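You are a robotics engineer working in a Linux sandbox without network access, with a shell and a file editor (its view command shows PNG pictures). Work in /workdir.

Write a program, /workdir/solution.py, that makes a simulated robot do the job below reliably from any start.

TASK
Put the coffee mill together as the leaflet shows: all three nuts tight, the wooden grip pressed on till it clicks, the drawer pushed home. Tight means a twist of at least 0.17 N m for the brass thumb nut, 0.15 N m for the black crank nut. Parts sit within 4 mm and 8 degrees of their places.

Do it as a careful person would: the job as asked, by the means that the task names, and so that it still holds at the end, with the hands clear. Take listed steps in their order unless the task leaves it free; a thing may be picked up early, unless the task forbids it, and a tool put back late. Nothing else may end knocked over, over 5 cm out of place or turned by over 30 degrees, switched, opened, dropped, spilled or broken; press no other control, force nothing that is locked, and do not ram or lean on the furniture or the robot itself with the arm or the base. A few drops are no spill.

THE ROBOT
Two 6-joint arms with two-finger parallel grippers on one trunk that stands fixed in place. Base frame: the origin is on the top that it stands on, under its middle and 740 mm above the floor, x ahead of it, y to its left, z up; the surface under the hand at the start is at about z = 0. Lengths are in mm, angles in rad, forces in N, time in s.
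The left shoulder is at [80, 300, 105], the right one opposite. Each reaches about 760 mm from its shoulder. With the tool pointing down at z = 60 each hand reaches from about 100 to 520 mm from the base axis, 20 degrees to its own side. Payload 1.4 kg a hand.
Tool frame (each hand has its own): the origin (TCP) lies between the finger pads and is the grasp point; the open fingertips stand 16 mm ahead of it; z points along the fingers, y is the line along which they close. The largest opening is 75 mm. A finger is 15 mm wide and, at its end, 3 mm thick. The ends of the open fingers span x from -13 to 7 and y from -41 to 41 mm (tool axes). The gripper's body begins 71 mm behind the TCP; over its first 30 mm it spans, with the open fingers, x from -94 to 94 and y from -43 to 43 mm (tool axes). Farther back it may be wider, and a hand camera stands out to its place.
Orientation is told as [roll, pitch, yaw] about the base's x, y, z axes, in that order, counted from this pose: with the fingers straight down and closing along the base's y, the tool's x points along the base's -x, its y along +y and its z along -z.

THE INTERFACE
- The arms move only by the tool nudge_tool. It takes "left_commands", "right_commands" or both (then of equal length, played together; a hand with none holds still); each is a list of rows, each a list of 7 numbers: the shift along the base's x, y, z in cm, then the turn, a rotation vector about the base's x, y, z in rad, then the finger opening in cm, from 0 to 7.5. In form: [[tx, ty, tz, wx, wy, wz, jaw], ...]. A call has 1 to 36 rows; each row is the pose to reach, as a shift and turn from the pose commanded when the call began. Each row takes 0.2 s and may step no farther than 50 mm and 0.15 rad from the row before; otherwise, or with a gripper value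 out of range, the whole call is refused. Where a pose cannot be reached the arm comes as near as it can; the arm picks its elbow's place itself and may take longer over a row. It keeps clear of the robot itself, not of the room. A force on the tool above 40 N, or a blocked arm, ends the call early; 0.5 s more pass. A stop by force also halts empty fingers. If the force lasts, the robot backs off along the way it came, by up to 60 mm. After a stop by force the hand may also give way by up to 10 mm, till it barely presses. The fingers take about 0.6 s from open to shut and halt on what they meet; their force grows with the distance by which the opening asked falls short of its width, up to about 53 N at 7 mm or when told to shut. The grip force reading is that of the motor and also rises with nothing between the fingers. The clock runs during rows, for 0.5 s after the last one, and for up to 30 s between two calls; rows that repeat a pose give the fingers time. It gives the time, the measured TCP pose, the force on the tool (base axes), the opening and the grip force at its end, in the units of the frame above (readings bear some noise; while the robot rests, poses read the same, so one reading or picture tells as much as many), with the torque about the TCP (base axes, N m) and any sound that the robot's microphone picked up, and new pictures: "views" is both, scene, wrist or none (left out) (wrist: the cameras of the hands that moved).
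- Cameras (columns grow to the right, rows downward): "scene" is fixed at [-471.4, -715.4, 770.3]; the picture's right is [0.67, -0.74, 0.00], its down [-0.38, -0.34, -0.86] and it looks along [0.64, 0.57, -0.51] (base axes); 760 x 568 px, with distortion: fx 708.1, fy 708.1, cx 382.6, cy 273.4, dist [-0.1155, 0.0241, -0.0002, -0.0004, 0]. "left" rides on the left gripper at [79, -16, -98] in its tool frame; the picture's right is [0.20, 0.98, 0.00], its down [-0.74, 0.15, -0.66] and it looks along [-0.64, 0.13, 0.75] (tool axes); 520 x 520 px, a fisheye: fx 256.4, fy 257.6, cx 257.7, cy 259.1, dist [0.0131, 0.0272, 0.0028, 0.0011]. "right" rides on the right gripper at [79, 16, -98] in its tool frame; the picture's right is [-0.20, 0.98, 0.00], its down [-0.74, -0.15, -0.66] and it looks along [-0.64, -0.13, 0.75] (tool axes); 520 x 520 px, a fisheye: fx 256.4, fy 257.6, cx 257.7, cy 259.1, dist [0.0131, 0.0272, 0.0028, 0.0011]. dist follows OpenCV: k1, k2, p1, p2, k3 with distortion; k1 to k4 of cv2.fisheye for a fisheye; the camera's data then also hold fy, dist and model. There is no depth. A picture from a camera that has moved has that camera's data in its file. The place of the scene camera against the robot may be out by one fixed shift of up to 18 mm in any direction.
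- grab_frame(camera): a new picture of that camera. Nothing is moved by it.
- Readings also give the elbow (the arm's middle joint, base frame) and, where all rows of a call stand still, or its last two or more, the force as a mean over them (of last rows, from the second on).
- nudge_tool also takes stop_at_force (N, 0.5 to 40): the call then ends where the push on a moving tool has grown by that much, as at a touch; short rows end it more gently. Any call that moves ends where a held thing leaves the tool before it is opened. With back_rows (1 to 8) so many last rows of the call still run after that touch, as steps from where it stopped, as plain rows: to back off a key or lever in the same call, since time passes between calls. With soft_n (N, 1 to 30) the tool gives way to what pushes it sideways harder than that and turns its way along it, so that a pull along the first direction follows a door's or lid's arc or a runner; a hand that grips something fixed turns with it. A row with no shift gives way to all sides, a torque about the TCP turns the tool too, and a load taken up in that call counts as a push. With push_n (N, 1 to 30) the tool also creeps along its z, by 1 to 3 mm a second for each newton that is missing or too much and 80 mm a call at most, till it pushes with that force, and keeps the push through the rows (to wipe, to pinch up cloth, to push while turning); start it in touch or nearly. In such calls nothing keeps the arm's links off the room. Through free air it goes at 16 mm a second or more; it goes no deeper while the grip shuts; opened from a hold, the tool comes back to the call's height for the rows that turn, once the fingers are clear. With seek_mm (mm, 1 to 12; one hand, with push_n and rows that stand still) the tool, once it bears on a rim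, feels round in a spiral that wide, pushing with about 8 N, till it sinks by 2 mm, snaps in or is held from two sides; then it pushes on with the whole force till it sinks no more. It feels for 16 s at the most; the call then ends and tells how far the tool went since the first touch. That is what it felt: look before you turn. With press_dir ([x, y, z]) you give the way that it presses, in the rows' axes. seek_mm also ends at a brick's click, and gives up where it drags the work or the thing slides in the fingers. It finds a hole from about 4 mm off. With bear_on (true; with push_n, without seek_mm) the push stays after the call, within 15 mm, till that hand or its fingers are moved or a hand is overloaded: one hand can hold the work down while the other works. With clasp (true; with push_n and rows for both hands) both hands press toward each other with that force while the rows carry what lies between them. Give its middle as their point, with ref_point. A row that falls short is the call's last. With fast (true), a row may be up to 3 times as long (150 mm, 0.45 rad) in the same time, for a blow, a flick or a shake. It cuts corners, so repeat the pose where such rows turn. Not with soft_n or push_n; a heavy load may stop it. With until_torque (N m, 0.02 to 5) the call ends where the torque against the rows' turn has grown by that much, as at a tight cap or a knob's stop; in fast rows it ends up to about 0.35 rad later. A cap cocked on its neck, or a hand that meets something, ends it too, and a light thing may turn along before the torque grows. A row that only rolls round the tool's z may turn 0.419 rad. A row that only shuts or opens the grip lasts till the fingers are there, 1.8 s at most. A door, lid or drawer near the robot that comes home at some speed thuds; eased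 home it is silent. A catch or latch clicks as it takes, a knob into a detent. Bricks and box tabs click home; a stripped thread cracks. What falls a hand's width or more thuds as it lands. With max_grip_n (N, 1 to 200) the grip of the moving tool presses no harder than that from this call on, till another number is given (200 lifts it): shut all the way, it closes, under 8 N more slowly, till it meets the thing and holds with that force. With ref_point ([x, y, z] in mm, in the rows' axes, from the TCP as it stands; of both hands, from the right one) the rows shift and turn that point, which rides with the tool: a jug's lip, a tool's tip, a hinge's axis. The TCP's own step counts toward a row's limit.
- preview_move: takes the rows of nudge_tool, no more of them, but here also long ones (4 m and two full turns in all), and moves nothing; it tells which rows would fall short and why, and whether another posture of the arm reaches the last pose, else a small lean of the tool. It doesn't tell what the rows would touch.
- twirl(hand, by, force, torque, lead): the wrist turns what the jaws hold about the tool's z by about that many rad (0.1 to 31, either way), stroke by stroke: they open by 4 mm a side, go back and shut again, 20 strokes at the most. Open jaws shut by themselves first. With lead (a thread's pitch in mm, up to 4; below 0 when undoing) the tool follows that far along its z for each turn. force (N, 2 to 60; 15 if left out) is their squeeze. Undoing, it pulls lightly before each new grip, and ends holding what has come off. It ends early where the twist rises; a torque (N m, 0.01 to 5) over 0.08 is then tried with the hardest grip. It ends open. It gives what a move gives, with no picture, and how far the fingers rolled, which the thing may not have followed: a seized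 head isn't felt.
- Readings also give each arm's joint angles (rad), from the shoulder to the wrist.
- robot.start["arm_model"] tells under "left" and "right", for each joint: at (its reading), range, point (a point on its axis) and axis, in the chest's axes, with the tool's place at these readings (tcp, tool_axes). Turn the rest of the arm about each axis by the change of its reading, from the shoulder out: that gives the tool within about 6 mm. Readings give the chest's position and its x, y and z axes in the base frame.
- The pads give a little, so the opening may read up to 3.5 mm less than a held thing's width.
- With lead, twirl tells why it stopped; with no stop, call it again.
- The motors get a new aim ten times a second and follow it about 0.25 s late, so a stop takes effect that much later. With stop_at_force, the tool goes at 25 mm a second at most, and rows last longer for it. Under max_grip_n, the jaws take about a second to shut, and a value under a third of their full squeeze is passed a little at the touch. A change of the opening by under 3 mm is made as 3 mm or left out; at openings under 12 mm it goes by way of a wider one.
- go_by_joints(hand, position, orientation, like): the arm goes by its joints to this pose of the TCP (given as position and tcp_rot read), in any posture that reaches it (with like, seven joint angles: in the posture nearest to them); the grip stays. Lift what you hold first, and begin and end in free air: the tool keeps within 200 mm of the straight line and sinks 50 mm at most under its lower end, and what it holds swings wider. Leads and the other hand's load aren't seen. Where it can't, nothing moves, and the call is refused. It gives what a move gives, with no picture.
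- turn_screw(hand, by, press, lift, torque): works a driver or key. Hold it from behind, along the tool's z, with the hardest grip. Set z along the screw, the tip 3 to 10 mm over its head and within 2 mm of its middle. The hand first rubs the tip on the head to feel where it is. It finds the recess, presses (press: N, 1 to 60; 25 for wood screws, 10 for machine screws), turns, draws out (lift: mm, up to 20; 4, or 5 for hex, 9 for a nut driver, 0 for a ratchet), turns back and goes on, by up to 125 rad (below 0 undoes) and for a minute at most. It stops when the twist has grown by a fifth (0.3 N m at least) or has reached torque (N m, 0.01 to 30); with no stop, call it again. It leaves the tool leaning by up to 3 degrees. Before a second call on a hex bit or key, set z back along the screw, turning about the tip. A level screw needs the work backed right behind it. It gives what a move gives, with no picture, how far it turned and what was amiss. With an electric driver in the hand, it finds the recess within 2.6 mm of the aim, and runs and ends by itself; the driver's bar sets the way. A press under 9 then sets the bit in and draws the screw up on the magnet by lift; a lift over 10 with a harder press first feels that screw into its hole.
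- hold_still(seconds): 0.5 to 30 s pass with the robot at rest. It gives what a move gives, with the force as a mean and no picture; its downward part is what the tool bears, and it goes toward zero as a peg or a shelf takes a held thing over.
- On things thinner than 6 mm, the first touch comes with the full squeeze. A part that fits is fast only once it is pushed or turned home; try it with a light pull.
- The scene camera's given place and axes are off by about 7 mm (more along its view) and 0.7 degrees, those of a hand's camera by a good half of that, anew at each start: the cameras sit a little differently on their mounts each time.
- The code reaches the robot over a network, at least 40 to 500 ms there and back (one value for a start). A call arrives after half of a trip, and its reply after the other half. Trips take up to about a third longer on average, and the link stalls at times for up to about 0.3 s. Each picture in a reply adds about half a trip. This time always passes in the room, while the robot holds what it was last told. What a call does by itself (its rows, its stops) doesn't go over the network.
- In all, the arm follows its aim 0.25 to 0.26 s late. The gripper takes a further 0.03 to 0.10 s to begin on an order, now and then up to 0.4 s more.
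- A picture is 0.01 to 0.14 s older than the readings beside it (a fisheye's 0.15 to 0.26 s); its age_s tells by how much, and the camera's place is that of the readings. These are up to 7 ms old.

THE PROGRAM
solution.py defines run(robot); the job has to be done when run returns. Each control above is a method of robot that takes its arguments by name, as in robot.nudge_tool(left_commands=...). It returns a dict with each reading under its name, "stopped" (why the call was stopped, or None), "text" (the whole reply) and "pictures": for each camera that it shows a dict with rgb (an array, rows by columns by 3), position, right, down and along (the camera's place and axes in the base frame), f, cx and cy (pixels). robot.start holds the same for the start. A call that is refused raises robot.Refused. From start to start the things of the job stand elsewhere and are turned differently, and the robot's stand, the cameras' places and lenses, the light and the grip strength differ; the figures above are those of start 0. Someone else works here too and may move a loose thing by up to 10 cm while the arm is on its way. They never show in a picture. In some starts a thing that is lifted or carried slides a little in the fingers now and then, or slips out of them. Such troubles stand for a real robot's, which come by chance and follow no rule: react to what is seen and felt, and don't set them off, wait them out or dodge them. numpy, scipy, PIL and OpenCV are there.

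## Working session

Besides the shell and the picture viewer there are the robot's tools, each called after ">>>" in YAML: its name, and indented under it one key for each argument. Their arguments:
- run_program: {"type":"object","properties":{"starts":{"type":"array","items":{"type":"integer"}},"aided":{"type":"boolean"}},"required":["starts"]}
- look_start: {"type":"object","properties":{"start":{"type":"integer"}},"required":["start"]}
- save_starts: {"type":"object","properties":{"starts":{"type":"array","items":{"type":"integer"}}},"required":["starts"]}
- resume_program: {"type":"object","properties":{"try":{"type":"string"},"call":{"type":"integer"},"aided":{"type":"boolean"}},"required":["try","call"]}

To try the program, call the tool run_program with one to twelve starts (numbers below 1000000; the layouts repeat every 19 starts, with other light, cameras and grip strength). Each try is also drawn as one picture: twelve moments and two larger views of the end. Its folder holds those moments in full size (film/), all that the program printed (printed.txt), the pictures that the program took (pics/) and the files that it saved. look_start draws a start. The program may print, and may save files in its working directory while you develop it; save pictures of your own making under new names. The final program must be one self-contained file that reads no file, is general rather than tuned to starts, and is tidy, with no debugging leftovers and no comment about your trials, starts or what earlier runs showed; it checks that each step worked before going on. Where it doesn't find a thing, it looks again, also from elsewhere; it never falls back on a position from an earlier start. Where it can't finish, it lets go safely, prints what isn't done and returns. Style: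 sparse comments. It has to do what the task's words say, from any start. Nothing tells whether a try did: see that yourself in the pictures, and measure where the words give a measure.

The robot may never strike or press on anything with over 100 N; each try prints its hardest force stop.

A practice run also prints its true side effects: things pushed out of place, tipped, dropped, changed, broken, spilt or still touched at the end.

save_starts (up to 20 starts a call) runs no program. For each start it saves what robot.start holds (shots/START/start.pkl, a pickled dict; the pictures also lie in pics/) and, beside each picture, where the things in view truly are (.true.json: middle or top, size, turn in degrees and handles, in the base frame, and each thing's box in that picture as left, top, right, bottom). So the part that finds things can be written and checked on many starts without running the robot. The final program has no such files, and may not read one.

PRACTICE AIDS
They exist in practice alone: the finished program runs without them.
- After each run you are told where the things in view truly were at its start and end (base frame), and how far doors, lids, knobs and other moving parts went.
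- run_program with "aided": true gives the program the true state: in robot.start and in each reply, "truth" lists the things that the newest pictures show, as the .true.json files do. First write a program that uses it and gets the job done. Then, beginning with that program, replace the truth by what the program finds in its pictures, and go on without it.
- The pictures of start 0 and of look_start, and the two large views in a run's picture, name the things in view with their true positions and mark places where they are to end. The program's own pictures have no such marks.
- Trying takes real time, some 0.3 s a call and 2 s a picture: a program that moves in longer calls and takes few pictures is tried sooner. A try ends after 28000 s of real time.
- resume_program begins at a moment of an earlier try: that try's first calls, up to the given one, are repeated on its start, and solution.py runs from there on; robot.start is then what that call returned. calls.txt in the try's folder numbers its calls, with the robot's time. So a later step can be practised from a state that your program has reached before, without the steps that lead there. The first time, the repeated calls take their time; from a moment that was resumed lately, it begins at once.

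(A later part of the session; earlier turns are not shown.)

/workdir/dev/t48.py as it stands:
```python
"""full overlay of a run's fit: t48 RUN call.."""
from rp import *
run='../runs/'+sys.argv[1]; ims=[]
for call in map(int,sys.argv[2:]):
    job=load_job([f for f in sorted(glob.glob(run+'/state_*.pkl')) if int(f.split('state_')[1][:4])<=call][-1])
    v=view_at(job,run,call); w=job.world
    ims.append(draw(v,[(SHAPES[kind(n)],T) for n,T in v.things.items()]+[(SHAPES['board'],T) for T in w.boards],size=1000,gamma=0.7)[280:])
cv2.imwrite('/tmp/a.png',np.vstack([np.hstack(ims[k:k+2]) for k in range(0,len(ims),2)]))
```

```bash
cd /workdir/dev; sed -n 280,402p job.py
```

```text
                return self.leave(arm, name, self.seat(name))
            #D if stop: arm.snap(); note('   true', [t[:4] for t in truth(self, TRUE[kind(name)]) + truth(self, 'mill crank') if t[0][2] > 60])
            firm, height = bool(stop), max(height - angle / 2 / np.pi * PITCH, 0)
            arm.trace([turned(shifted(start, height * UP), -a, centre) for a in np.linspace(angle, 0, int(abs(angle) / 0.11) + 2)[1:]])
        raise Trouble(f'the {LABELS[kind(name)]} does not come tight')

    def screw_on_nut(self, name):
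        if not self.is_on(name, 3):
            self.start_nut(name)
        plan = plan_strokes(self.arms, 'nut', self.seat(name), Obstacles(self.scene(name)))
        if plan.cost < 0.5:
            raise Trouble('no hand can turn the thumb nut')
        self.use(plan.arm)
        self.tighten(name, 0.3, plan)

    def far_side(self):
        """The heading from the spindle toward the shoulder that is farther from it."""
        centre = self.seat('crank')[:3, 3]
        x, y, _ = shoulder(self.other(self.nearest(centre)).side) - centre
        return np.arctan2(y, x + 130)

    def put_on_crank(self):
        """Rests the crank on the spindle's square, and turns it till it drops on."""
        if self.is_on('crank'):
            return
        centre, quarter = self.seat('crank')[:3, 3], 1.75

        def swing(arm, T, grasp, obstacles):
            if span(arm, shifted(T, 3 * UP), centre, grasp.width, obstacles, -quarter) == quarter:
                return 3 * wrap(heading_of(T @ inv(grasp.pose)) - quarter - self.far_side()) ** 2

        arm, aim = self.bring('crank', turns=np.arange(24) * np.pi / 12, extra=swing)
        self.insert(arm, aim)
        self.use(arm).swing(self.seat('crank')[:3, 3], -quarter, step=0.05, push_n=4, press_dir=[0, 0, -1])
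        #D note('   swung', self.height(arm))
        arm.play([vec(0, 0, 1.5, 0, 0, 0)])
        self.sink(arm, 10, -0.7)
        if self.measure(arm)[2] > 5:
            raise Trouble("the crank does not drop onto the spindle's square")
        self.let_go(arm)

    def find_crank(self):
        """Looks which way the crank points."""
        world, centre, views = self.world, self.seat('crank')[:3, 3], []
        near = self.nearest(centre)
        for arm in (near, self.other(near), near):
            views.append(self.look_at(arm, centre + 10 * UP, views, far=200).view)
            world.turn_crank(0)
            crank = world.things['crank']
            guesses = [turned(crank, angle, centre) for angle in np.arange(0, 2 * np.pi, 0.1)]
            merit, T = best_guess(views[-1:], 'crank', guesses, [0.7, 0.7, 0.7, 0.04, 0.04, 0.06])
            if merit > 1.2:
                return world.turn_crank(heading_of(T @ inv(crank)))
        raise Trouble('the crank was not seen on the spindle')

    def fork(self, arm, crank, obstacles):
        """The best pose for open fingers on both sides of the crank's end."""
        def cost(option):
            T, price = option
            return total([price, *(strain(arm, backed(T, by), [30], obstacles, 1.5) for by in (0, 45))])

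        frames = [(hand_frame(np.pi + yaw, tilt), 3 * yaw ** 2 + 3 * (tilt - 1.2) ** 2)
                  for yaw in (0, -0.3, 0.3, -0.55, 0.55) for tilt in (0.7, 0.95, 1.2, 1.45)]
        _, best = cheapest([(backed(crank @ pose(R, (CRANK_ARM, 0, 11)), 2), price) for R, price in frames], cost)
        return best and best[0]

    def plan_cap(self):
        plans = []
        for arm in self.arms:
            T = self.fork(arm, self.world.things['crank'], Obstacles(self.scene()))
            if T is not None:
                obstacles = Obstacles(self.scene('cap') + arm.bulk(arm.solve(T), 30))
                plans.append((plan_strokes([self.other(arm)], 'cap', self.seat('cap'), obstacles), arm, T))
        return max((p for p in plans if p[0].cost > 1.3), key=lambda p: p[0].cost, default=None)

    def screw_on_cap(self):
        world = self.world
        if not self.is_on('cap', 2.5):
            self.start_nut('cap')
        self.find_crank()
        found = self.plan_cap()
        if found is None:
            self.turn_crank(self.far_side())
            found = self.plan_cap()
        if found is None:
            raise Trouble('no hand can hold the crank while the other turns its nut')
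        plan, helper, T = found
        fork = inv(world.things['crank']) @ T
        self.use(helper).jaw = 56
        self.go_to_mill(helper, backed(T, 45))
        helper.line(backed(world.things['crank'] @ fork, 25), look=True)
        self.observe(helper, False)
        helper.line(world.things['crank'] @ fork, 4)
        helper.set_jaw(0, 10)
        #D note('fork', helper.gap)
        if helper.gap < 4:
            raise Trouble("the fingers missed the crank's end")
        helper.set_jaw(helper.gap + 4)
        self.tighten('cap', 0.28, plan)
        self.park(plan.arm)
        helper.set_jaw(44)
        helper.line(backed(helper.tool, 45))

    def turn_crank(self, heading):
        """Takes the crank by its end and turns it, in as many goes as it takes."""
        world = self.world
        for _ in range(6):
            crank, centre = world.things['crank'], self.seat('crank')[:3, 3]
            angle = wrap(heading - heading_of(crank))
            #D note('turn crank', np.degrees(angle))
            if abs(angle) < 0.05:
                return
            name = 'grip' if 'grip' in world.fitted else 'crank'
            point, width = ((CRANK_ARM, 0, 35), 28.8) if name == 'grip' else ((CRANK_ARM, 0, 20), 7.9)
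            obstacles = Obstacles(self.scene('crank', 'grip'))

            def cost(option):
                arm, T = option
                place = place_cost(arm, T, opened(width), obstacles, 40 * UP)
                return place and place + 12 * (abs(angle) - span(arm, T, centre, width, obstacles, angle))

            poses = [backed(crank @ pose(hand_frame(yaw, tilt), point), 11) for yaw in np.arange(18) * np.pi / 9 for tilt in (0.3, 0.55, 0.8, 1.05)]
            _, best = cheapest([(arm, T) for arm in self.arms for T in poses], cost)
```

```bash
cd /workdir/dev; OBS=1 ./lg 048_start161 240 615 661; grep -n "^6[45][0-9] " ../runs/048_start161/trace.txt | cut -c1-330
```

```text
[618] obs [-0.26 0.46 1.4 ][ 0.2 -0.6 0. ] mill [ 0.58 -1.03 -0. ] (crank [-0.21 -0.71 -0.35][-0.6 -0.1 0.6]) hop:54 nut:55 nut:49 cov:55 cra:32 cap:43 gri:75 bod:63
[618] turn crank -0.13
[618] ===== 13 drawer
[618] ---- checkpoint step13
[618] make room 29 42 [ 0.58 19.45 0. ][ 0. 0. 13.]
[618] push right 34.38 -0.49 29
[619] obs [ 0.51 -0.3 -2.48][-0.8 -0.2 -0. ] mill [-1.14 0.68 -0. ] (crank [-0.1 -0.04 -0.11][ 4. -0.5 0.1]) hop:54 nut:47 nut:42 cov:49 cra:29 cap:21 gri:48 bod:62
[619] at mill 0.63
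[621] pushed 6 [ 5.68 17.96 4.25][ 5.2 -1.2 0.1] [-0.10 -6 0.50] None
[627] obs [-0.69 2.17 1.01][0.1 0. 0.2] mill [ 1.87 -8.02 -0.03] (crank [-0.43 -0.1 -0.12][1.1 0.6 1.1]) hop:9 nut:15 cov:13 cra:18 cap:10 gri:11 bod:12 boa:59 boa:92
[629] obs [-4.49 -0.27 -0.99][-0.4 -0.5 0.3] mill [ -6.31 -10.48 -0.05] (crank [-0.03 0.37 0.13][-3.6 -0.9 4.1]) hop:32 nut:13 cov:49 cra:11 cap:45 gri:6 bod:13 boa:59 cup:58
[631] obs [ 0.23 1.58 -0.31][ 0.2 -0. 0.3] mill [-0.45 0.08 -0.14] (crank [0.34 0.05 0.01][ 0.4 -0.6 0. ]) hop:53 nut:47 nut:49 cov:48 cra:32 cap:47 gri:18 bod:57 boa:59 boa:90
[632] obs [0.6 1.3 1.52][-0.2 -0.6 -0.2] mill [0. 0. 0.] (crank [0. 0. 0.][0. 0. 0.]) boa:84 cup:54
[632] locate drawer [(0 0.57 6.75 6.75)] [([204 422 31] [8 54] -90 0)]
[632] TROUBLE no hand can bring the drawer to its place
[632] ---- checkpoint trouble
[634] obs [-0.56 3. -1.23][-0.2 -0.3 -0.1] mill [ 0.39 1.21 -0.01] (crank [-0.24 -0.14 0.01][-0.2 0.3 -5.1]) hop:54 nut:53 cov:59 cra:44 cap:42 gri:61 bod:58 boa:83 boa:89
[634] make room 12 0 [ -0.41 -11.99 0. ][0. 0. 0.]
[634] push left 34.38 -0.49 12
[635] obs [ 0.22 0.52 -1.42][-0.1 -0.3 -0. ] mill [-0.49 -1.18 0.01] (crank [-0.36 -0.37 -0.73][-0.8 0. -0.2]) hop:60 nut:37 cov:42 cra:61 bod:62
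[635] at mill 0.62
[637] pushed 6 [-0.76 8.42 -6.9 ][ 3.3 -0.6 -0.5] [0.90 16.20 5.10] None
[638] pushed 8 [-0.08 8.24 -7.14][ 3.3 -0.2 -0.3] [-3.60 13.50 2.30] None
[639] pushed 10 [ 0.06 7.17 -5.8 ][ 3. -0.5 -0.2] [2.60 10.10 -1.20] None
[640] pushed 12 [-0.2 6.39 -6.08][ 2.8 -0.4 -0.3] [-3.40 18 2.90] None
[641] pushed 14 [-0.18 2.32 -2.48][ 1.1 -0.5 -0.2] [1.40 13 -2.90] None
[642] pushed 16 [-0.33 -1.79 -0.14][-0.5 0.1 -0.6] [0 13.50 -2.80] None
[647] obs [-3.86 3.61 -1.47][ 0.1 0. -0.2] mill [-0.09 0.97 0.02] (crank [-0.06 -0.28 0.09][-0. 0.1 -0. ]) hop:56 nut:52 cov:56 cra:47 cap:33 gri:56 bod:59 boa:82 boa:90
[647] make room 29 42 [ 0.32 19.46 0. ][ 0. 0. 13.]
[647] push right 34.38 -0.49 29
[649] obs [-0.95 0.01 -2.81][-0.8 -0.1 0. ] mill [ 2.15 -0.03 0. ] (crank [-0.06 -0.26 -0.6 ][-0.5 -0.3 0. ]) hop:53 nut:45 nut:38 cov:44 cra:59 cap:26 bod:61
[649] at mill 0.62
[651] pushed 6 [ 8.56 16.77 0.95][ 4.8 -2.4 0.5] [-0.40 -5.20 0.30] None
[657] obs [-2.2 2.73 -0.98][-0.1 -0.5 -0.1] mill [-1.28 -2.37 -0. ] (crank [ 0.32 0.34 -0.01][-0.2 0.3 0.4]) hop:8 nut:12 cov:8 cra:16 cap:4 gri:5 bod:11 boa:60 boa:92
[659] obs [-1.16 -3.25 -1.67][0.3 0.2 0.6] mill [-1.94 -2.03 -0.01] (crank [-0.53 0.56 0.08][-3.6 -1.4 0.6]) hop:9 nut:10 cov:6 cra:7 cap:6 gri:12 bod:6 boa:92 boa:61 cup:48
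[661] obs [ 1.59 2.47 -2.9 ][-0.4 0.2 0. ] mill [ 4.14 -13.52 -0.14] (crank [ 0.68 0.1 -0.03][ 1.3 -0.9 0.6]) hop:52 nut:10 nut:16 cov:52 cra:25 cap:51 gri:21 bod:19 boa:54 boa:79
[661] TROUBLE the mill was not found
[661] ---- checkpoint trouble
640:640 nudge_tool left (4, [-0.07, -0.29, 0.27, -0.03, 0.01, -0.0, 0.0]) {'views': 'none', 'stop_at_force': 25} [207.8, 186.4, 34.5] [-3.4, 18.0, 2.9] [0.34, -0.11, -0.06] 0.0 None {}
641:641 nudge_tool left (3, [-0.08, -0.33, 0.41, -0.03, -0.0, -0.01, 0.0]) {'views': 'none', 'stop_at_force': 27} [207.8, 182.2, 38.1] [1.4, 13.0, -2.9] [0.42, -0.05, 0.02] 0.0 None {}
642:642 nudge_tool left (2, [-0.26, -0.3, 0.23, -0.02, 0.02, -0.01, 0.0]) {'views': 'none', 'stop_at_force': 29} [207.5, 178.0, 40.3] [0.0, 13.5, -2.8] [0.38, -0.02, 0.0] 0.0 None {}
643:643 nudge_tool left (4, [0.49, 3.97, -2.71, 0.21, -0.03, 0.02, 0.0]) {'views': 'none', 'stop_at_force': 22} [208.7, 190.0, 38.9] [-1.8, -0.4, -1.7] [0.07, -0.02, 0.04] 0.0 None {}
644:644 nudge_tool left (4, [-0.02, -0.02, 3.56, -0.0, -0.0, -0.0, 0.0]) {'views': 'none', 'stop_at_force': 22} [209.3, 189.8, 73.7] [0.2, 0.3, -1.9] [0.04, -0.02, 0.0] 0.0 None {}
645:645 nudge_tool left (2, [0.0, 0.0, 0.0, 0.0, 0.0, 0.0, 1.4]) {'views': 'none'} [207.6, 191.1, 73.0] [-1.9, -1.2, -2.9] [0.0, -0.04, 0.05] 13.9 None {}
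646:646 nudge_tool left (6, [-0.09, -0.02, 3.49, -0.0, 0.0, -0.0, 1.4]) {'views': 'none', 'stop_at_force': 20} [208.4, 190.3, 108.5] [-0.3, 0.7, -2.9] [0.06, -0.05, -0.02] 13.9 None {}
647:647 nudge_tool left (20, [-0.74, -3.26, 13.28, 0.49, -0.68, -1.14, 7.5]) {'views': 'wrist'} [195.6, 156.5, 242.9] [0.6, -0.8, 2.5] [0.0, 0.06, 0.01] 75.0 None {}
648:648 nudge_tool left (18, [7.02, 33.91, 2.32, -0.06, -0.14, 1.74, 7.5]) {'views': 'none'} [266.4, 493.1, 264.8] [-0.4, -1.6, -1.7] [-0.02, 0.04, -0.03] 75.0 None {}
649:649 nudge_tool right (24, [0.8, 52.77, -18.99, 0.65, 0.74, 1.55, 0.0]) {'views': 'wrist'} [276.7, 34.0, 76.2] [-4.0, -3.3, -0.7] [0.0, -0.09, 0.0] 0.0 None {}
650:650 nudge_tool right (5, [0.1, -0.04, -3.47, 0.02, -0.02, 0.02, 0.0]) {'views': 'none', 'stop_at_force': 22} [276.4, 33.4, 43.7] [-0.5, 0.8, 1.6] [-0.1, 0.0, 0.0] 0.0 None {}
651:651 nudge_tool right (15, [-0.93, 6.17, 0.48, 0.08, -0.0, -0.02, 0.0]) {'views': 'none', 'stop_at_force': 19} [275.6, 92.9, 45.0] [-0.4, -5.2, 0.3] [0.01, 0.01, 0.04] 0.0 None {}
652:652 nudge_tool right (3, [0.98, -1.56, -0.34, 0.01, -0.04, 0.02, 0.0]) {'views': 'none', 'stop_at_force': 22} [279.4, 81.9, 40.5] [3.7, 3.8, 0.2] [0.0, -0.04, -0.03] 0.0 None {}
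653:653 nudge_tool right (4, [0.17, -0.05, 3.64, 0.01, -0.01, 0.01, 0.0]) {'views': 'none', 'stop_at_force': 22} [282.0, 82.1, 74.0] [2.5, 1.5, -3.4] [0.01, 0.0, -0.04] 0.0 None {}
654:654 nudge_tool right (2, [0.0, 0.0, 0.0, 0.0, 0.0, 0.0, 1.4]) {'views': 'none'} [285.3, 80.3, 71.4] [3.2, 1.0, 0.3] [-0.07, 0.01, 0.04] 13.9 None {}
655:655 nudge_tool right (7, [0.67, -1.1, 3.62, 0.0, -0.0, 0.01, 1.4]) {'views': 'none', 'stop_at_force': 20} [287.1, 69.4, 111.6] [-0.1, 0.2, -0.8] [-0.02, -0.04, -0.07] 13.9 None {}
656:656 nudge_tool right (24, [-2.36, -56.48, 15.68, -0.66, -0.6, -1.64, 1.4]) {'views': 'none'} [261.2, -493.7, 271.5] [1.2, -0.9, 3.2] [0.1, 0.02, -0.01] 13.9 None {}
657:657 nudge_tool left (17, [-7.32, -32.02, -2.71, 0.05, 0.14, -1.69, 7.5]) {'views': 'wrist'} [197.8, 174.2, 240.7] [0.8, -0.9, 2.0] [0.0, -0.02, 0.0] 75.0 None {}
658:658 nudge_tool left (17, [7.25, 32.03, 2.63, -0.04, -0.14, 1.69, 7.5]) {'views': 'none'} [266.3, 492.6, 265.0] [-0.2, -1.3, -3.1] [-0.06, 0.06, -0.06] 75.0 None {}
659:659 nudge_tool right (27, [-5.09, 58.01, -2.59, -0.05, 0.12, 1.95, 7.5]) {'views': 'wrist'} [210.8, 85.7, 248.3] [0.1, -1.9, -0.6] [0.04, 0.0, 0.03] 74.7 None {}
```

```bash
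cd /workdir/dev; cat arm.py
```

```text
class Trouble(Exception):
    """A step did not go as planned."""


def finger_balls():
    z = vec(16, 11, -12, -54, -71)
    far, inner, outer = vec(-7.5, -7.5, -29, -66, -94), vec(0, 0, 1, 3.5, 4), vec(3, 3.5, 7.5, 25, 25)
    balls = [(x, y, h, 8) for x, h in ((-90.5, -57.5), (-77, -59.5)) for y in (10, 19)]
    for h in (14.3, 9.5, 4, -2, -9, -17, -26, -36, -47, -59, -68):
        x0, y0, y1 = (np.interp(-h, -z, a) for a in (far, inner, outer))
        r = (y1 - y0) / 2
        for x in np.linspace(x0 + r, 7 - r * 0.8, int((7 - x0) / (r + 4)) + 1):
            balls.append((x, y0 + r, h, r))
    return np.array(balls)


FINGER_BALLS = finger_balls()
PALM_BALLS = np.array([(x, y, -84, 16) for x in (-72, -44, -14, -4) for y in (-48, -24, 0, 24, 48)]
                      + [(-44, 0, z, 35) for z in (-110, -140, -170)] + [(-80, 0, -112, 24)])
BASES = [block(22, 98, y - 102, y + 102, 0, 62) for y in (-300, 300)]
OUT_OF_REACH = 'out of reach'
JOINT_PLAY = vec(2, 3, 3, 9, 8, 10) / 1000
JOINT_STIFFNESS = vec(200, 200, 220, 11, 10, 10)
CALIBRATION_SPREAD = np.r_[0.01, 0.01, [0.045] * 4, 14, 4, 7, [0.008] * 3, 0.003, 0.007, 0.01, 0.015, [1.0] * 3, [0.005] * 3]


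def carry(T, balls):
    return np.c_[apply(T, balls[:, :3]), balls[:, 3]]


def hand_balls(gap, palm=PALM_BALLS):
    one = FINGER_BALLS + [0, gap / 2, 0, 0]
    return np.vstack([one, one * [1, -1, 1, 1], palm])


def skeleton(side, q):
    """Points on the joints' axes and the axes, from the base out."""
    A, foot = rz(q[0]), shoulder(side)
    hub = foot + 20 * A[:, 0]
    elbow = hub + A @ ry(q[1]) @ vec(0, 0, 264)
    pitch = elbow + A @ ry(q[1] + q[2]) @ vec(-60, 0, 245)
    B = A @ ry(q[1] + q[2] + q[3])
    return np.array([foot, hub, elbow, pitch, pitch + 74 * B[:, 2]]), np.array([UP, A[:, 1], A[:, 1], A[:, 1], B[:, 0]])


def weight_torques(side, q):
    points, axes = skeleton(side, q)
    masses = vec(1.3, 1.0, 0.45, 1.1)
    middles = np.vstack([(points[1:4] + points[2:5]) / 2, apply(forward(side, q), (-38, 0, -120))])
    moments = np.cumsum((masses[:, None] * middles)[::-1], 0)[::-1] - np.cumsum(masses[::-1])[::-1, None] * points[1:]
    return 9.81e-3 * (moments[:, 0] * axes[1:, 1] - moments[:, 1] * axes[1:, 0])


def give(side, q, force):
    """How far the commands must lead the soft joints for the tool to push with a force."""
    points, axes = skeleton(side, q)
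    T = forward(side, q)
    arms = T[:3, 3] - np.vstack([points, points[4]])
    return np.cross(np.vstack([axes, T[:3, 2]]), arms) @ force / 1000 / JOINT_STIFFNESS


def real_pose(side, q, theta, torques=None):
    """Where the tool really is at these readings: joint offsets, base error, sag and tool error."""
    q = q + theta[:6]
    q[1:5] += theta[12:16] * (weight_torques(side, q - theta[:6]) if torques is None else torques)
    return moved(forward(side, q) @ pose(rot(theta[19:22]), theta[16:19]), theta[6:12], shoulder(side))


def apart(A, B):
    return np.linalg.norm(A[:3, 3] - B[:3, 3]), np.linalg.norm(rotvec(A[:3, :3] @ B[:3, :3].T))


def shifted(T, d):
    return pose(T[:3, :3], T[:3, 3] + d)


def change(A, B):
    return np.r_[B[:3, 3] - A[:3, 3], rotvec(B[:3, :3] @ A[:3, :3].T)]


class Arm:
    """One arm. All moves are made as changes from where the tool is read to be."""

    def __init__(self, robot, side, readings):
        self.robot, self.side, self.readings = robot, side, readings
        self.theta = np.zeros(len(CALIBRATION_SPREAD))
        pictures = readings['pictures']
        #D pictures = pictures if side in pictures else {side: dict(right=(1, 0, 0), down=(0, 1, 0), along=(0, 0, 1), position=(0, 0, 0))}
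        self.mount = inv(read_pose(readings, side)) @ camera_pose(pictures[side])
        self.table = vec(-0.2, -0.165, 4.83)
        self.drift, self.lead, self.order, self.jaw = np.eye(4), np.zeros(6), None, 75.0
        self.held, self.grasp, self.anchor, self.width = None, np.eye(4), np.eye(4), 0.0
        self.reply, self.seen, self.fresh, self.sounds, self.lost = readings, None, False, [], {}
        self.neighbours, self.barred, self.caution = Obstacles(BASES), [], 0
        eye = vec(79, 16 if side == 'right' else -16, -98)
        self.palm = np.vstack([PALM_BALLS, [(*(eye + [4, 0, -8]), 24), (45, eye[1] * 0.7, -120, 12), (15, eye[1] * 0.4, -125, 12)]])

    def get(self, name):
        return self.readings[f'{self.side}_{name}']

    @property
    def q(self):
        q = inverse(self.side, read_pose(self.readings, self.side))
        return read_joints(self.readings, self.side) if q is None else q

    @property
    def base(self):
        return moved(np.eye(4), self.theta[6:12], shoulder(self.side))

    @property
    def tool(self):
        return self.real(self.q)

    @property
    def part(self):
        return self.tool @ inv(self.grasp)

    @property
    def gap(self):
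        return self.get('finger_gap')

    def real(self, q):
        return self.drift @ real_pose(self.side, q, self.theta)

    def solve(self, T):
        """Joint readings at which the tool really is at T, or None."""
        th = self.theta
        q = inverse(self.side, inv(self.drift @ self.base) @ T @ inv(pose(rot(th[19:22]), th[16:19])))
        if q is None:
            return None
        q = q - th[:6]
        q[1:5] -= th[12:16] * weight_torques(self.side, q)
        return q

    def reach(self, T):
        """Like solve, but at the end of a joint's range the tool leans instead."""
        q, low, high = self.solve(T), Q_LOW + 0.015, Q_HIGH - 0.015
        if margin(q) > 0.015:
            return q
        found = least_squares(lambda q: change(self.real(q), T) * np.repeat([1, 12], 3), np.clip(self.q, low, high), bounds=(low, high))
        if np.linalg.norm(found.fun) > 4:
            raise Trouble(f'the {self.side} arm cannot reach there')
        return found.x

    def link_balls(self, q):
        p, axes = skeleton(self.side, q)
        forearm = p[2] + np.linspace((-60, 0, 45), (-60, 0, 245), 6) @ (rz(q[0]) @ ry(q[1] + q[2])).T
        return np.c_[np.vstack([p[2], forearm, p[4] - np.outer((0, 48, 70), axes[4])]), [52, 40, 38, 36, 36, 38, 42, 42, 41, 39]]

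    def body_clearance(self, q, balls, obstacles):
        """How far the links keep from the obstacles, and balls that ride with the hand from the robot itself."""
        p, hand = skeleton(self.side, q)[0], carry(forward(self.side, q), balls)
        spine = np.vstack([np.linspace(p[0] - [0, 0, 90], p[0], 4), np.linspace(p[1], p[2], 8)[:-2]])
        own = np.linalg.norm(hand[:, None, :3] - spine, axis=2) - hand[:, 3:] - np.r_[[44] * 5, [34] * 5]
        links = self.link_balls(q)
        return min(own.min(), self.neighbours.clearance(hand, 25), obstacles.clearance(links), self.neighbours.clearance(links, 25))

    def clearance(self, q, obstacles):
        balls = hand_balls(self.gap if self.held else self.jaw, self.palm)
        if self.held:
            load = carry(inv(self.grasp), load_balls(kind(self.held)))
            slide = -self.real(q)[2, :3] * SHAPES[kind(self.held)].radius / 5
            balls = np.vstack([balls, load, load[::3] + [*slide, 0]])
        return min(obstacles.clearance(carry(self.real(q), balls)), self.body_clearance(q, balls, obstacles))

    def bulk(self, q, gap):
        """The arm as an obstacle for the other one."""
        p, hand = skeleton(self.side, q)[0], carry(self.real(q), hand_balls(gap, self.palm)) + [0, 0, 0, 6]
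        balls = np.vstack([np.c_[np.linspace(p[1], p[2], 6), [44] * 6], self.link_balls(q), hand])
        return [post(r, z - r, z + r, x, y) for x, y, z, r in balls] + [post(55, 0, 150, *p[0, :2])]

    def play(self, changes, look=False, **options):
        """Runs changes of the commanded pose as rows. Returns why it stopped early, or None."""
        before, self.fresh = np.zeros(6), False
        for first in range(0, len(changes), 36):
            rows = [[*map(float, (x[:3] - before[:3]) / 10), *map(float, rotvec(rot(x[3:]) @ rot(-before[3:]))), float(self.jaw / 10)]
                    for x in changes[first:first + 36]]
            views = 'wrist' if look and first + 36 >= len(changes) else 'none'
            reply = self.robot.nudge_tool(**{self.side + '_commands': rows}, views=views, **options)
            self.readings.update(reply)
            self.reply = reply
            self.sounds.append(reply.get('heard') or '')
            if self.held and self.gap < self.width * 0.6:
                name, self.lost[self.held], self.held = self.held, self.part, None
                raise Trouble(f'the {LABELS[kind(name)]} slipped out of the fingers')
            if any(words in reply['text'] for words in ("robot's body", 'leant on', 'was blocked')):
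                self.barred.append(self.q)
            if reply['stopped'] or any('out of reach' in key for key in reply):
                return reply['stopped'] or OUT_OF_REACH
            before = changes[first + len(rows) - 1]
        self.fresh = look
        return None

    def follow(self, path, look=False, push=None, **options):
        """Runs through joint readings, taking up each joint's play where it turns round.

        A path that ends in touch comes with the force to push with."""
        q = self.q
        lead = self.lead if self.order is None else self.order - q
        #D q0 = q
        orders = [q + lead]
        for goal in [step for a, b in zip([q, *path], path) for step in self.between(a, b, 38, 0.12)]:
            lead, q = np.clip(lead + 8 * (goal - q), -JOINT_PLAY, JOINT_PLAY), goal
            orders.append(q + lead + (0 if push is None else give(self.side, q, push)))
        start = forward(self.side, orders[0])
        changes = [change(start, forward(self.side, q)) for a, b in zip(orders, orders[1:]) for q in self.between(a, b, 47, 0.145)]
        self.order = None
        stop = self.play(changes + changes[-1:] * look, look, **options)
        #D _moves.append((_calls[0], self.side, np.array([q0, *path]), np.array(orders), self.q, self.lead, push, stop, options, self.held))
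        self.lead = np.zeros(6) if stop else np.clip(orders[-1] - self.q, -JOINT_PLAY, JOINT_PLAY)
        self.order = None if stop or push is None else orders[-1]
        return stop

    def trace(self, poses, **options):
        return self.follow([self.reach(T) for T in poses], **options)

    def slide(self, T, stride=10.0, via=(), **options):
        """Moves in straight lines to T. Returns why it stopped early, or None."""
        poses = []
        for start, end in zip([self.tool, *via], [*via, T]):
            x = change(start, end)
            n = int(max(np.linalg.norm(x[:3]) / stride, np.linalg.norm(x[3:]) * 120 / min(stride, 14))) + 1
            poses += [moved(start, x * k / n) for k in range(1, n + 1)]
        return self.trace(poses, **options)

    def line(self, T, stride=10.0, look=False):
        stop = self.slide(T, stride, look=look, stop_at_force=22)
        if stop and (stop != OUT_OF_REACH or apart(self.tool, T)[0] > 6):
            raise self.bump(f'the {self.side} hand was stopped: {stop}')

    def bump(self, words):
        """Makes the next plans keep away from this posture, and leave more room round the hand."""
        self.barred.append(self.q)
        self.caution = min(self.caution + 3, 6)
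        return Trouble(words)

    def settle(self, T, near=0.8, tries=3):
        for _ in range(tries):
            far, angle = apart(self.tool, T)
            if far > near or angle > 0.03:
                self.line(T)

    def swing(self, centre, angle, sink=0.0, step=0.11, **options):
        """Turns the hand about the upright through a point."""
        start, n = self.tool, int(abs(angle) / step) + 1
        return self.trace([moved(start, vec(0, 0, -sink, 0, 0, angle) * k / n, centre) for k in range(1, n + 1)], **options)

    def stay(self, look=False, **options):
        return self.play([np.zeros(6)] * 2, look, **options)

    def hold(self, name, grasp):
        self.held, self.grasp, self.anchor, self.width = name, grasp, grasp, self.gap

    def bear(self, force, **options):
        """Builds up a push on what the tool touches, or takes it off."""
        return self.follow([self.q] * 2, push=force, **options)

    def release(self, room):
        if self.order is not None and (np.abs(self.order - self.q) > 1.5 * JOINT_PLAY).any():
            self.bear(None)
        self.held = None
        self.set_jaw(min(self.gap + 2 * room, 75))

    def set_jaw(self, opening, force=None, look=False):
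        if opening == 0 and self.order is None:
            self.order = self.q + self.lead
        self.jaw = opening
        self.stay(look, **({'max_grip_n': force} if force else {}))

    def between(self, q0, q1, stride=35.0, swing=0.115):
        n = 1
        while True:
            path = np.linspace(q0, q1, n + 1)
            poses = [forward(self.side, q) for q in path]
            worst = max(max(d / stride, a / swing) for d, a in map(apart, poses, poses[1:]))
            if worst <= 1:
                return list(path[1:])
            n = max(n + 1, int(n * worst))

    def route(self, goal, obstacles, room=14.0):
        """Joint waypoints to the goal that keep clear, or None."""
        start = self.q
        ends = [min(room, self.clearance(q, obstacles) - 1.5) for q in (start, goal)]
        places, least = [self.real(q)[:3, 3] for q in (start, goal)], min(margin(start), margin(goal), 0) - 0.02

        def free(a, b):
            n = int(np.abs(b - a) @ [22, 22, 18, 14, 12, 8]) + 2
            for u in sorted(np.linspace(0, 1, n), key=lambda u: abs(u - 0.5)):
                q = a + (b - a) * u
                p = forward(self.side, q)[:3, 3]
                need = min(room, *(e + max(np.linalg.norm(p - c) - 25, 0) / 6 for e, c in zip(ends, places)))
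                if margin(q) < least or self.clearance(q, obstacles) < need:
                    return False
            return True

        def raised(q, up):
            T = shifted(self.real(q), UP * up)
            for tilt in np.arange(0, 0.9, 0.1):
                high = self.solve(pose(rot(-tilt * rz(q[0])[:, 1]) @ T[:3, :3], T[:3, 3]))
                if margin(high) > 0:
                    return high
            return q

        if free(start, goal):
            return [goal]
        for up0, up1 in ((40, 40), (90, 40), (40, 90), (90, 90), (150, 60), (60, 150), (150, 150), (220, 220)):
            a, b = raised(start, up0), raised(goal, up1)
            if free(start, a) and free(b, goal) and free(a, b):
                return [a, b, goal]
        random = np.random.default_rng(0)
        trees = [[[start]], [[goal]]]
        for k in range(300):
            mine, other = trees[k % 2], trees[1 - k % 2]
            base = mine[random.integers(len(mine))]
            q = raised(base[-1], random.uniform(0, 90)) + random.normal(size=6) * random.choice([0.03, 0.1, 0.3])
            if margin(q) > 0 and free(base[-1], q):
                mine.append(base + [q])
                near = min(other, key=lambda branch: np.abs(branch[-1] - q).sum())
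                if free(q, near[-1]):
                    way = mine[-1] + near[::-1]
                    return (way if k % 2 == 0 else way[::-1])[1:]
        return None

    def travel(self, goal, obstacles, look=False):
        way = self.route(goal, obstacles) if margin(goal) > -0.04 else None
        if way is None:
            raise Trouble(f'there is no free way for the {self.side} arm')
        path = [self.q]
        for q in way:
            path += self.between(path[-1], q)
        stop = self.follow(path[1:-1] + self.between(path[-2], goal, 12, 0.06), look)
        if stop and (stop != OUT_OF_REACH or np.abs(self.q - goal).max() > 0.04):
            self.barred.append(goal)
            raise Trouble(f'the {self.side} arm was stopped on its way: {stop}')

    def snap(self):
        if not (self.fresh and self.side in self.readings['pictures']):
            self.stay(look=True)
        self.fresh = False
        return self.view()

    def view(self):
        view = View(self.readings['pictures'][self.side], self.tool @ self.mount)
        view.arm, view.q, view.gap = self, self.q, self.gap
        return view

    def prepare(self, view):
        view.C = self.real(view.q) @ self.mount
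        view.mask_hand(self.mount, view.gap)
        self.table = view.balance(self.table)
        return view

    def picture(self):
        return self.prepare(self.snap())
```

```bash
cd /workdir/dev; ./py t48.py 048_start161 649 647; cat parts.py | head -120
```

```text
def loft(*sections):
    corners = [[(x, y, z) for x in (far, near) for y in (inner, outer)] for z, far, near, inner, outer in sections]
    return Shape(*(Hull(a + b) for a, b in zip(corners, corners[1:])))


def stepped(bore, neck, step, radius, height):
    return Shape(Lathe([(bore, 0), (neck, 0), (neck, step), (radius, step), (radius, height), (bore, height)]))


FINGER = loft((13.5, -2.05, 7.87, -0.59, 2.27), (10.8, -7.0, 6.96, -0.43, 3.37), (-11.85, -29.2, 6.96, 0.89, 7.38),
              (-54.1, -66.1, 6.96, 3.36, 24.9), (-62.0, -74.1, 6.96, 3.82, 24.9))
KNOB = Lathe([(0, 0), (3, 0), (3, 11.7), (8.75, 11.7), (8.75, 19.5), (0, 19.5)], (0, -7.1, 22.5), rx(np.pi / 2))
STUDS = [vec(47, 47, 0), vec(-47, -47, 0)]
TOP = 83.9
BOARD = 8.0

SHAPES = dict(
    board=Shape(box(-120, 120, -100, 100, 0, BOARD)),
    leaflet=Shape(Hull([(x, y + d, z) for x in (-210, 210) for y, z in ((-96.5, 0), (37, 265)) for d in (0, 3)]),
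                  box(-210, 210, -95, 96.5, 0, 2)),
    dish=Shape(Lathe([(0, 0), (18, 0), (26, 20), (23.5, 20), (17, 4), (0, 4)]),
               Lathe([(17.5 * np.sin(a), 22 - 17.5 * np.cos(a)) for a in np.linspace(0, np.pi, 13)])),
    body=Shape(
        box(-66.7, 66.7, -66.7, 66.7, 0, 11.9), box(-57.2, -29.2, -57.2, 57.2, 11, 73.4),
        box(29.2, 57.2, -57.2, 57.2, 11, 73.4), box(-56, 56, -56.6, 56.6, 50.6, 73.4), box(-56, 56, 49, 56.6, 11, 72),
        box(-64.9, 64.9, -64.9, 64.9, 72.4, TOP), tube(23.1, 25.7, TOP, 87.6), tube(15.2, 15.25, TOP, TOP + 0.05),
        *(tube(0, 2.85, TOP - 1, 96, s) for s in STUDS)),
    ring=Shape(Lathe([(14.6, 0), (21.7, 0), (21.7, 16), (18.3, 16)])),
    spindle=Shape(
        Lathe([(0, 0), (3, 0), (3, 13.8), (5, 13.8), (13.2, 23), (13.2, 24), (5.4, 42.2), (4.9, 42.2), (4.9, 88.3), (0, 88.3)]),
        box(-3.25, 3.25, -3.25, 3.25, 87.3, 98.5), tube(0, 2.9, 97.5, 110.2)),
    cup=Shape(tube(14.8, 17.9, BOARD, 33)),
    hopper=Shape(
        Lathe([(26.8, 0), (29.75, 0), (29.75, 16.8), (24.15, 21.7), (29.2, 34.8), (30.4, 52.1), (27.65, 52.1),
               (26.7, 34.8), (18.3, 21.7), (26.8, 15.8)]), tube(8.35, 11.8, 41.2, 50.1),
        *(s for g in (-1, 1) for s in (box(g * 28, g * 60.5, -8.8, 8.8, 0.6, 4.7), box(g * 11, g * 28.6, -2.8, 2.8, 46, 49.3),
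                                       tube(3.6, 10.9, 0.6, 4.7, (g * 66.5, 0, 0))))),
    nut=stepped(3.1, 7.15, 7.1, 12.2, 18.5),
    bush=stepped(5.1, 7.95, 8.65, 11.95, 16.5),
    cover=Shape(Lathe([(12.8, 0), (30.4, 0), (30.4, 3.25), (17.7, 3.25), (17.7, 12.6), (12.8, 12.6)])),
    crank=Shape(
        box(-10, -3.25, -10, 10, 0, 12.2), box(3.25, 10, -10, 10, 0, 12.2), box(-10, 10, -10, -3.25, 0, 12.2),
        box(-10, 10, 3.25, 10, 0, 12.2), box(9, 81, -5.7, 5.7, 4.5, 9), tube(0, 8.9, 4.1, 11, (85.2, 0, 0)),
        tube(0, 3.95, 10, 28.2, (85.2, 0, 0))),
    washer=Shape(tube(4.2, 10.75, 0, 2.8)),
    cap=Shape(Lathe([(0, 12), (3.1, 12), (3.1, 0), (7.8, 0), (7.8, 10.8), (14, 10.8), (14, 19.9), (12.6, 21.6),
                     (9.3, 23.1), (0, 23.6)])),
    grip=Shape(Lathe([(0, 18), (4.4, 18), (4.4, 0), (8.75, 0), (9.6, 6.5), (13.2, 17), (14.4, 24.5), (13.6, 29.5),
                      (11.3, 33), (7.5, 35.2), (0, 35.8)])),
    drawer=Shape(
        box(-27.7, -24.4, -1, 95.5, 0.5, 36.8), box(24.4, 27.7, -1, 95.5, 0.5, 36.8), box(-27.7, 27.7, 92.2, 95.5, 0.5, 36.8),
        box(-27.7, 27.7, -1, 4.2, 0.5, 36.8), box(-27.7, 27.7, -1, 95.5, 0.5, 3.8), box(-37.7, 37.7, -7.1, 0, 0, 45.75),
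        KNOB),
    knob=Shape(KNOB))


def block(x0, x1, y0, y1, z0, z1):
    return pose(p=((x0 + x1) / 2, (y0 + y1) / 2, (z0 + z1) / 2)), vec(x1 - x0, y1 - y0, z1 - z0) / 2, -1


def post(radius, z0, z1, x=0, y=0, bore=None):
    wall = radius if bore is None else (radius - bore) / 2
    return pose(p=(x, y, (z0 + z1) / 2)), vec(wall, 1e3, (z1 - z0) / 2), radius - wall


BULK = dict(
    board=[block(-120, 120, -100, 100, 0, BOARD)],
    leaflet=[(pose(rx(-0.467), (0, -27, 132)), vec(212, 5, 150), -1), block(-210, 210, -97, 97, 0, 3)],
    dish=[post(27, 0, 21), post(18, 0, 40)],
    pegs=[post(5, 0, 20, -85, 55), block(45, 55, 47, 73, 0, 13), block(80, 90, -16, 16, 0, 16)],
    body=[block(-67.5, 67.5, -67.5, 67.5, 0, 12), block(-58, 58, -58, 58, 0, TOP), block(-65, 65, -65, 65, 72, TOP),
          post(26, TOP, 88), *(post(3, TOP, 97, *s[:2]) for s in STUDS)],
    ring=[post(22, 0, 16)], spindle=[post(13.5, 0, 35), post(5, 0, 88), post(4, 0, 111)], cup=[post(18, 0, 33)],
    hopper=[post(30.5, 0, 49.5), post(30.5, 40, 52, bore=27.5), block(-77.5, 77.5, -10, 10, 0, 5)],
    nut=[post(7.5, 0, 8), post(12.5, 7, 19)], bush=[post(8, 0, 9), post(12, 8.5, 17)],
    cover=[post(30.5, 0, 3.5), post(18, 0, 13)],
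    crank=[block(-10, 10, -10, 10, 0, 12), block(0, 85, -6, 6, 4, 9), post(9, 4, 11, 85), post(4, 4, 29, 85)],
    washer=[post(11, 0, 3)], cap=[post(8, 0, 11), post(14, 11, 24)], grip=[post(10, 0, 10), post(14.5, 10, 36)],
    drawer=[block(-28, -24, 0, 96, 0, 37), block(24, 28, 0, 96, 0, 37), block(-28, 28, 20, 96, 0, 37), block(-28, 28, 0, 96, 0, 4),
            block(-38, 38, -7, 0, 0, 46), block(-28, 28, 0, 4.2, 0, 37), block(-3, 3, -19, 0, 19, 26.5), block(-9, 9, -26.6, -18.8, 13, 31.3),
            block(-38, -30, -7, 5, 30, 47), block(30, 38, -7, 5, 30, 47)])

# Each part's seat on the mill: its height; and above that, where the part is clear of the mill,
# where it has to be lined up, and where it is let go.
Seat = namedtuple('Seat', 'height way gates short')
SEATS = dict(
    ring=Seat(83.9, 4, [4], 0), spindle=Seat(62, 50, [9], 0), hopper=Seat(83.5, 89, [48, 23, 12], 0), nut=Seat(88.7, 8, [8.3], 5.8),
    bush=Seat(125.8, 47, [47, 25, 9.5], 4.9), cover=Seat(135.6, 37, [6.5], 0), crank=Seat(150.3, 22, [22], 10),
    washer=Seat(162.5, 10, [9.7], 5), cap=Seat(165.2, 8, [7.8], 5.2), grip=Seat(11, 17, [17], 8), drawer=Seat(12, 94.5, [94.5], 41.5))
CRANK_ARM = 85.2

LABELS = dict(ring='ring burr', spindle='spindle', hopper='hopper', nut='thumb nut', bush='bush', cover='cover', crank='crank',
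              washer='washer', cap='crank nut', grip='wooden grip', drawer='drawer', body='mill', dish='dish')


def kind(name):
    return name.rstrip('12')


@lru_cache(None)
def load_balls(name):
    """Small balls along a carried thing's edges."""
    shape = SHAPES[name]
    P = np.vstack([shape.corners, shape.all_edges(vec(0, 0, 900), 6)[0]])
    P = P[np.unique(np.rint(P / (6 + shape.radius / 8)), axis=0, return_index=True)[1]]
    return np.c_[P, np.full(len(P), 1.5)]


def placed(bulk, T):
    return [(T @ U, half, round_) for U, half, round_ in bulk]


class Obstacles:
    """Blocks, posts and tubes, with the clearance that they leave to a set of balls."""

    def __init__(self, items):
        self.items = list(items)
        frames = np.array([inv(U) for U, _, _ in self.items])
        self.R, self.t = frames[:, :3, :3], frames[:, :3, 3]
        self.half = np.array([h for _, h, _ in self.items])
```

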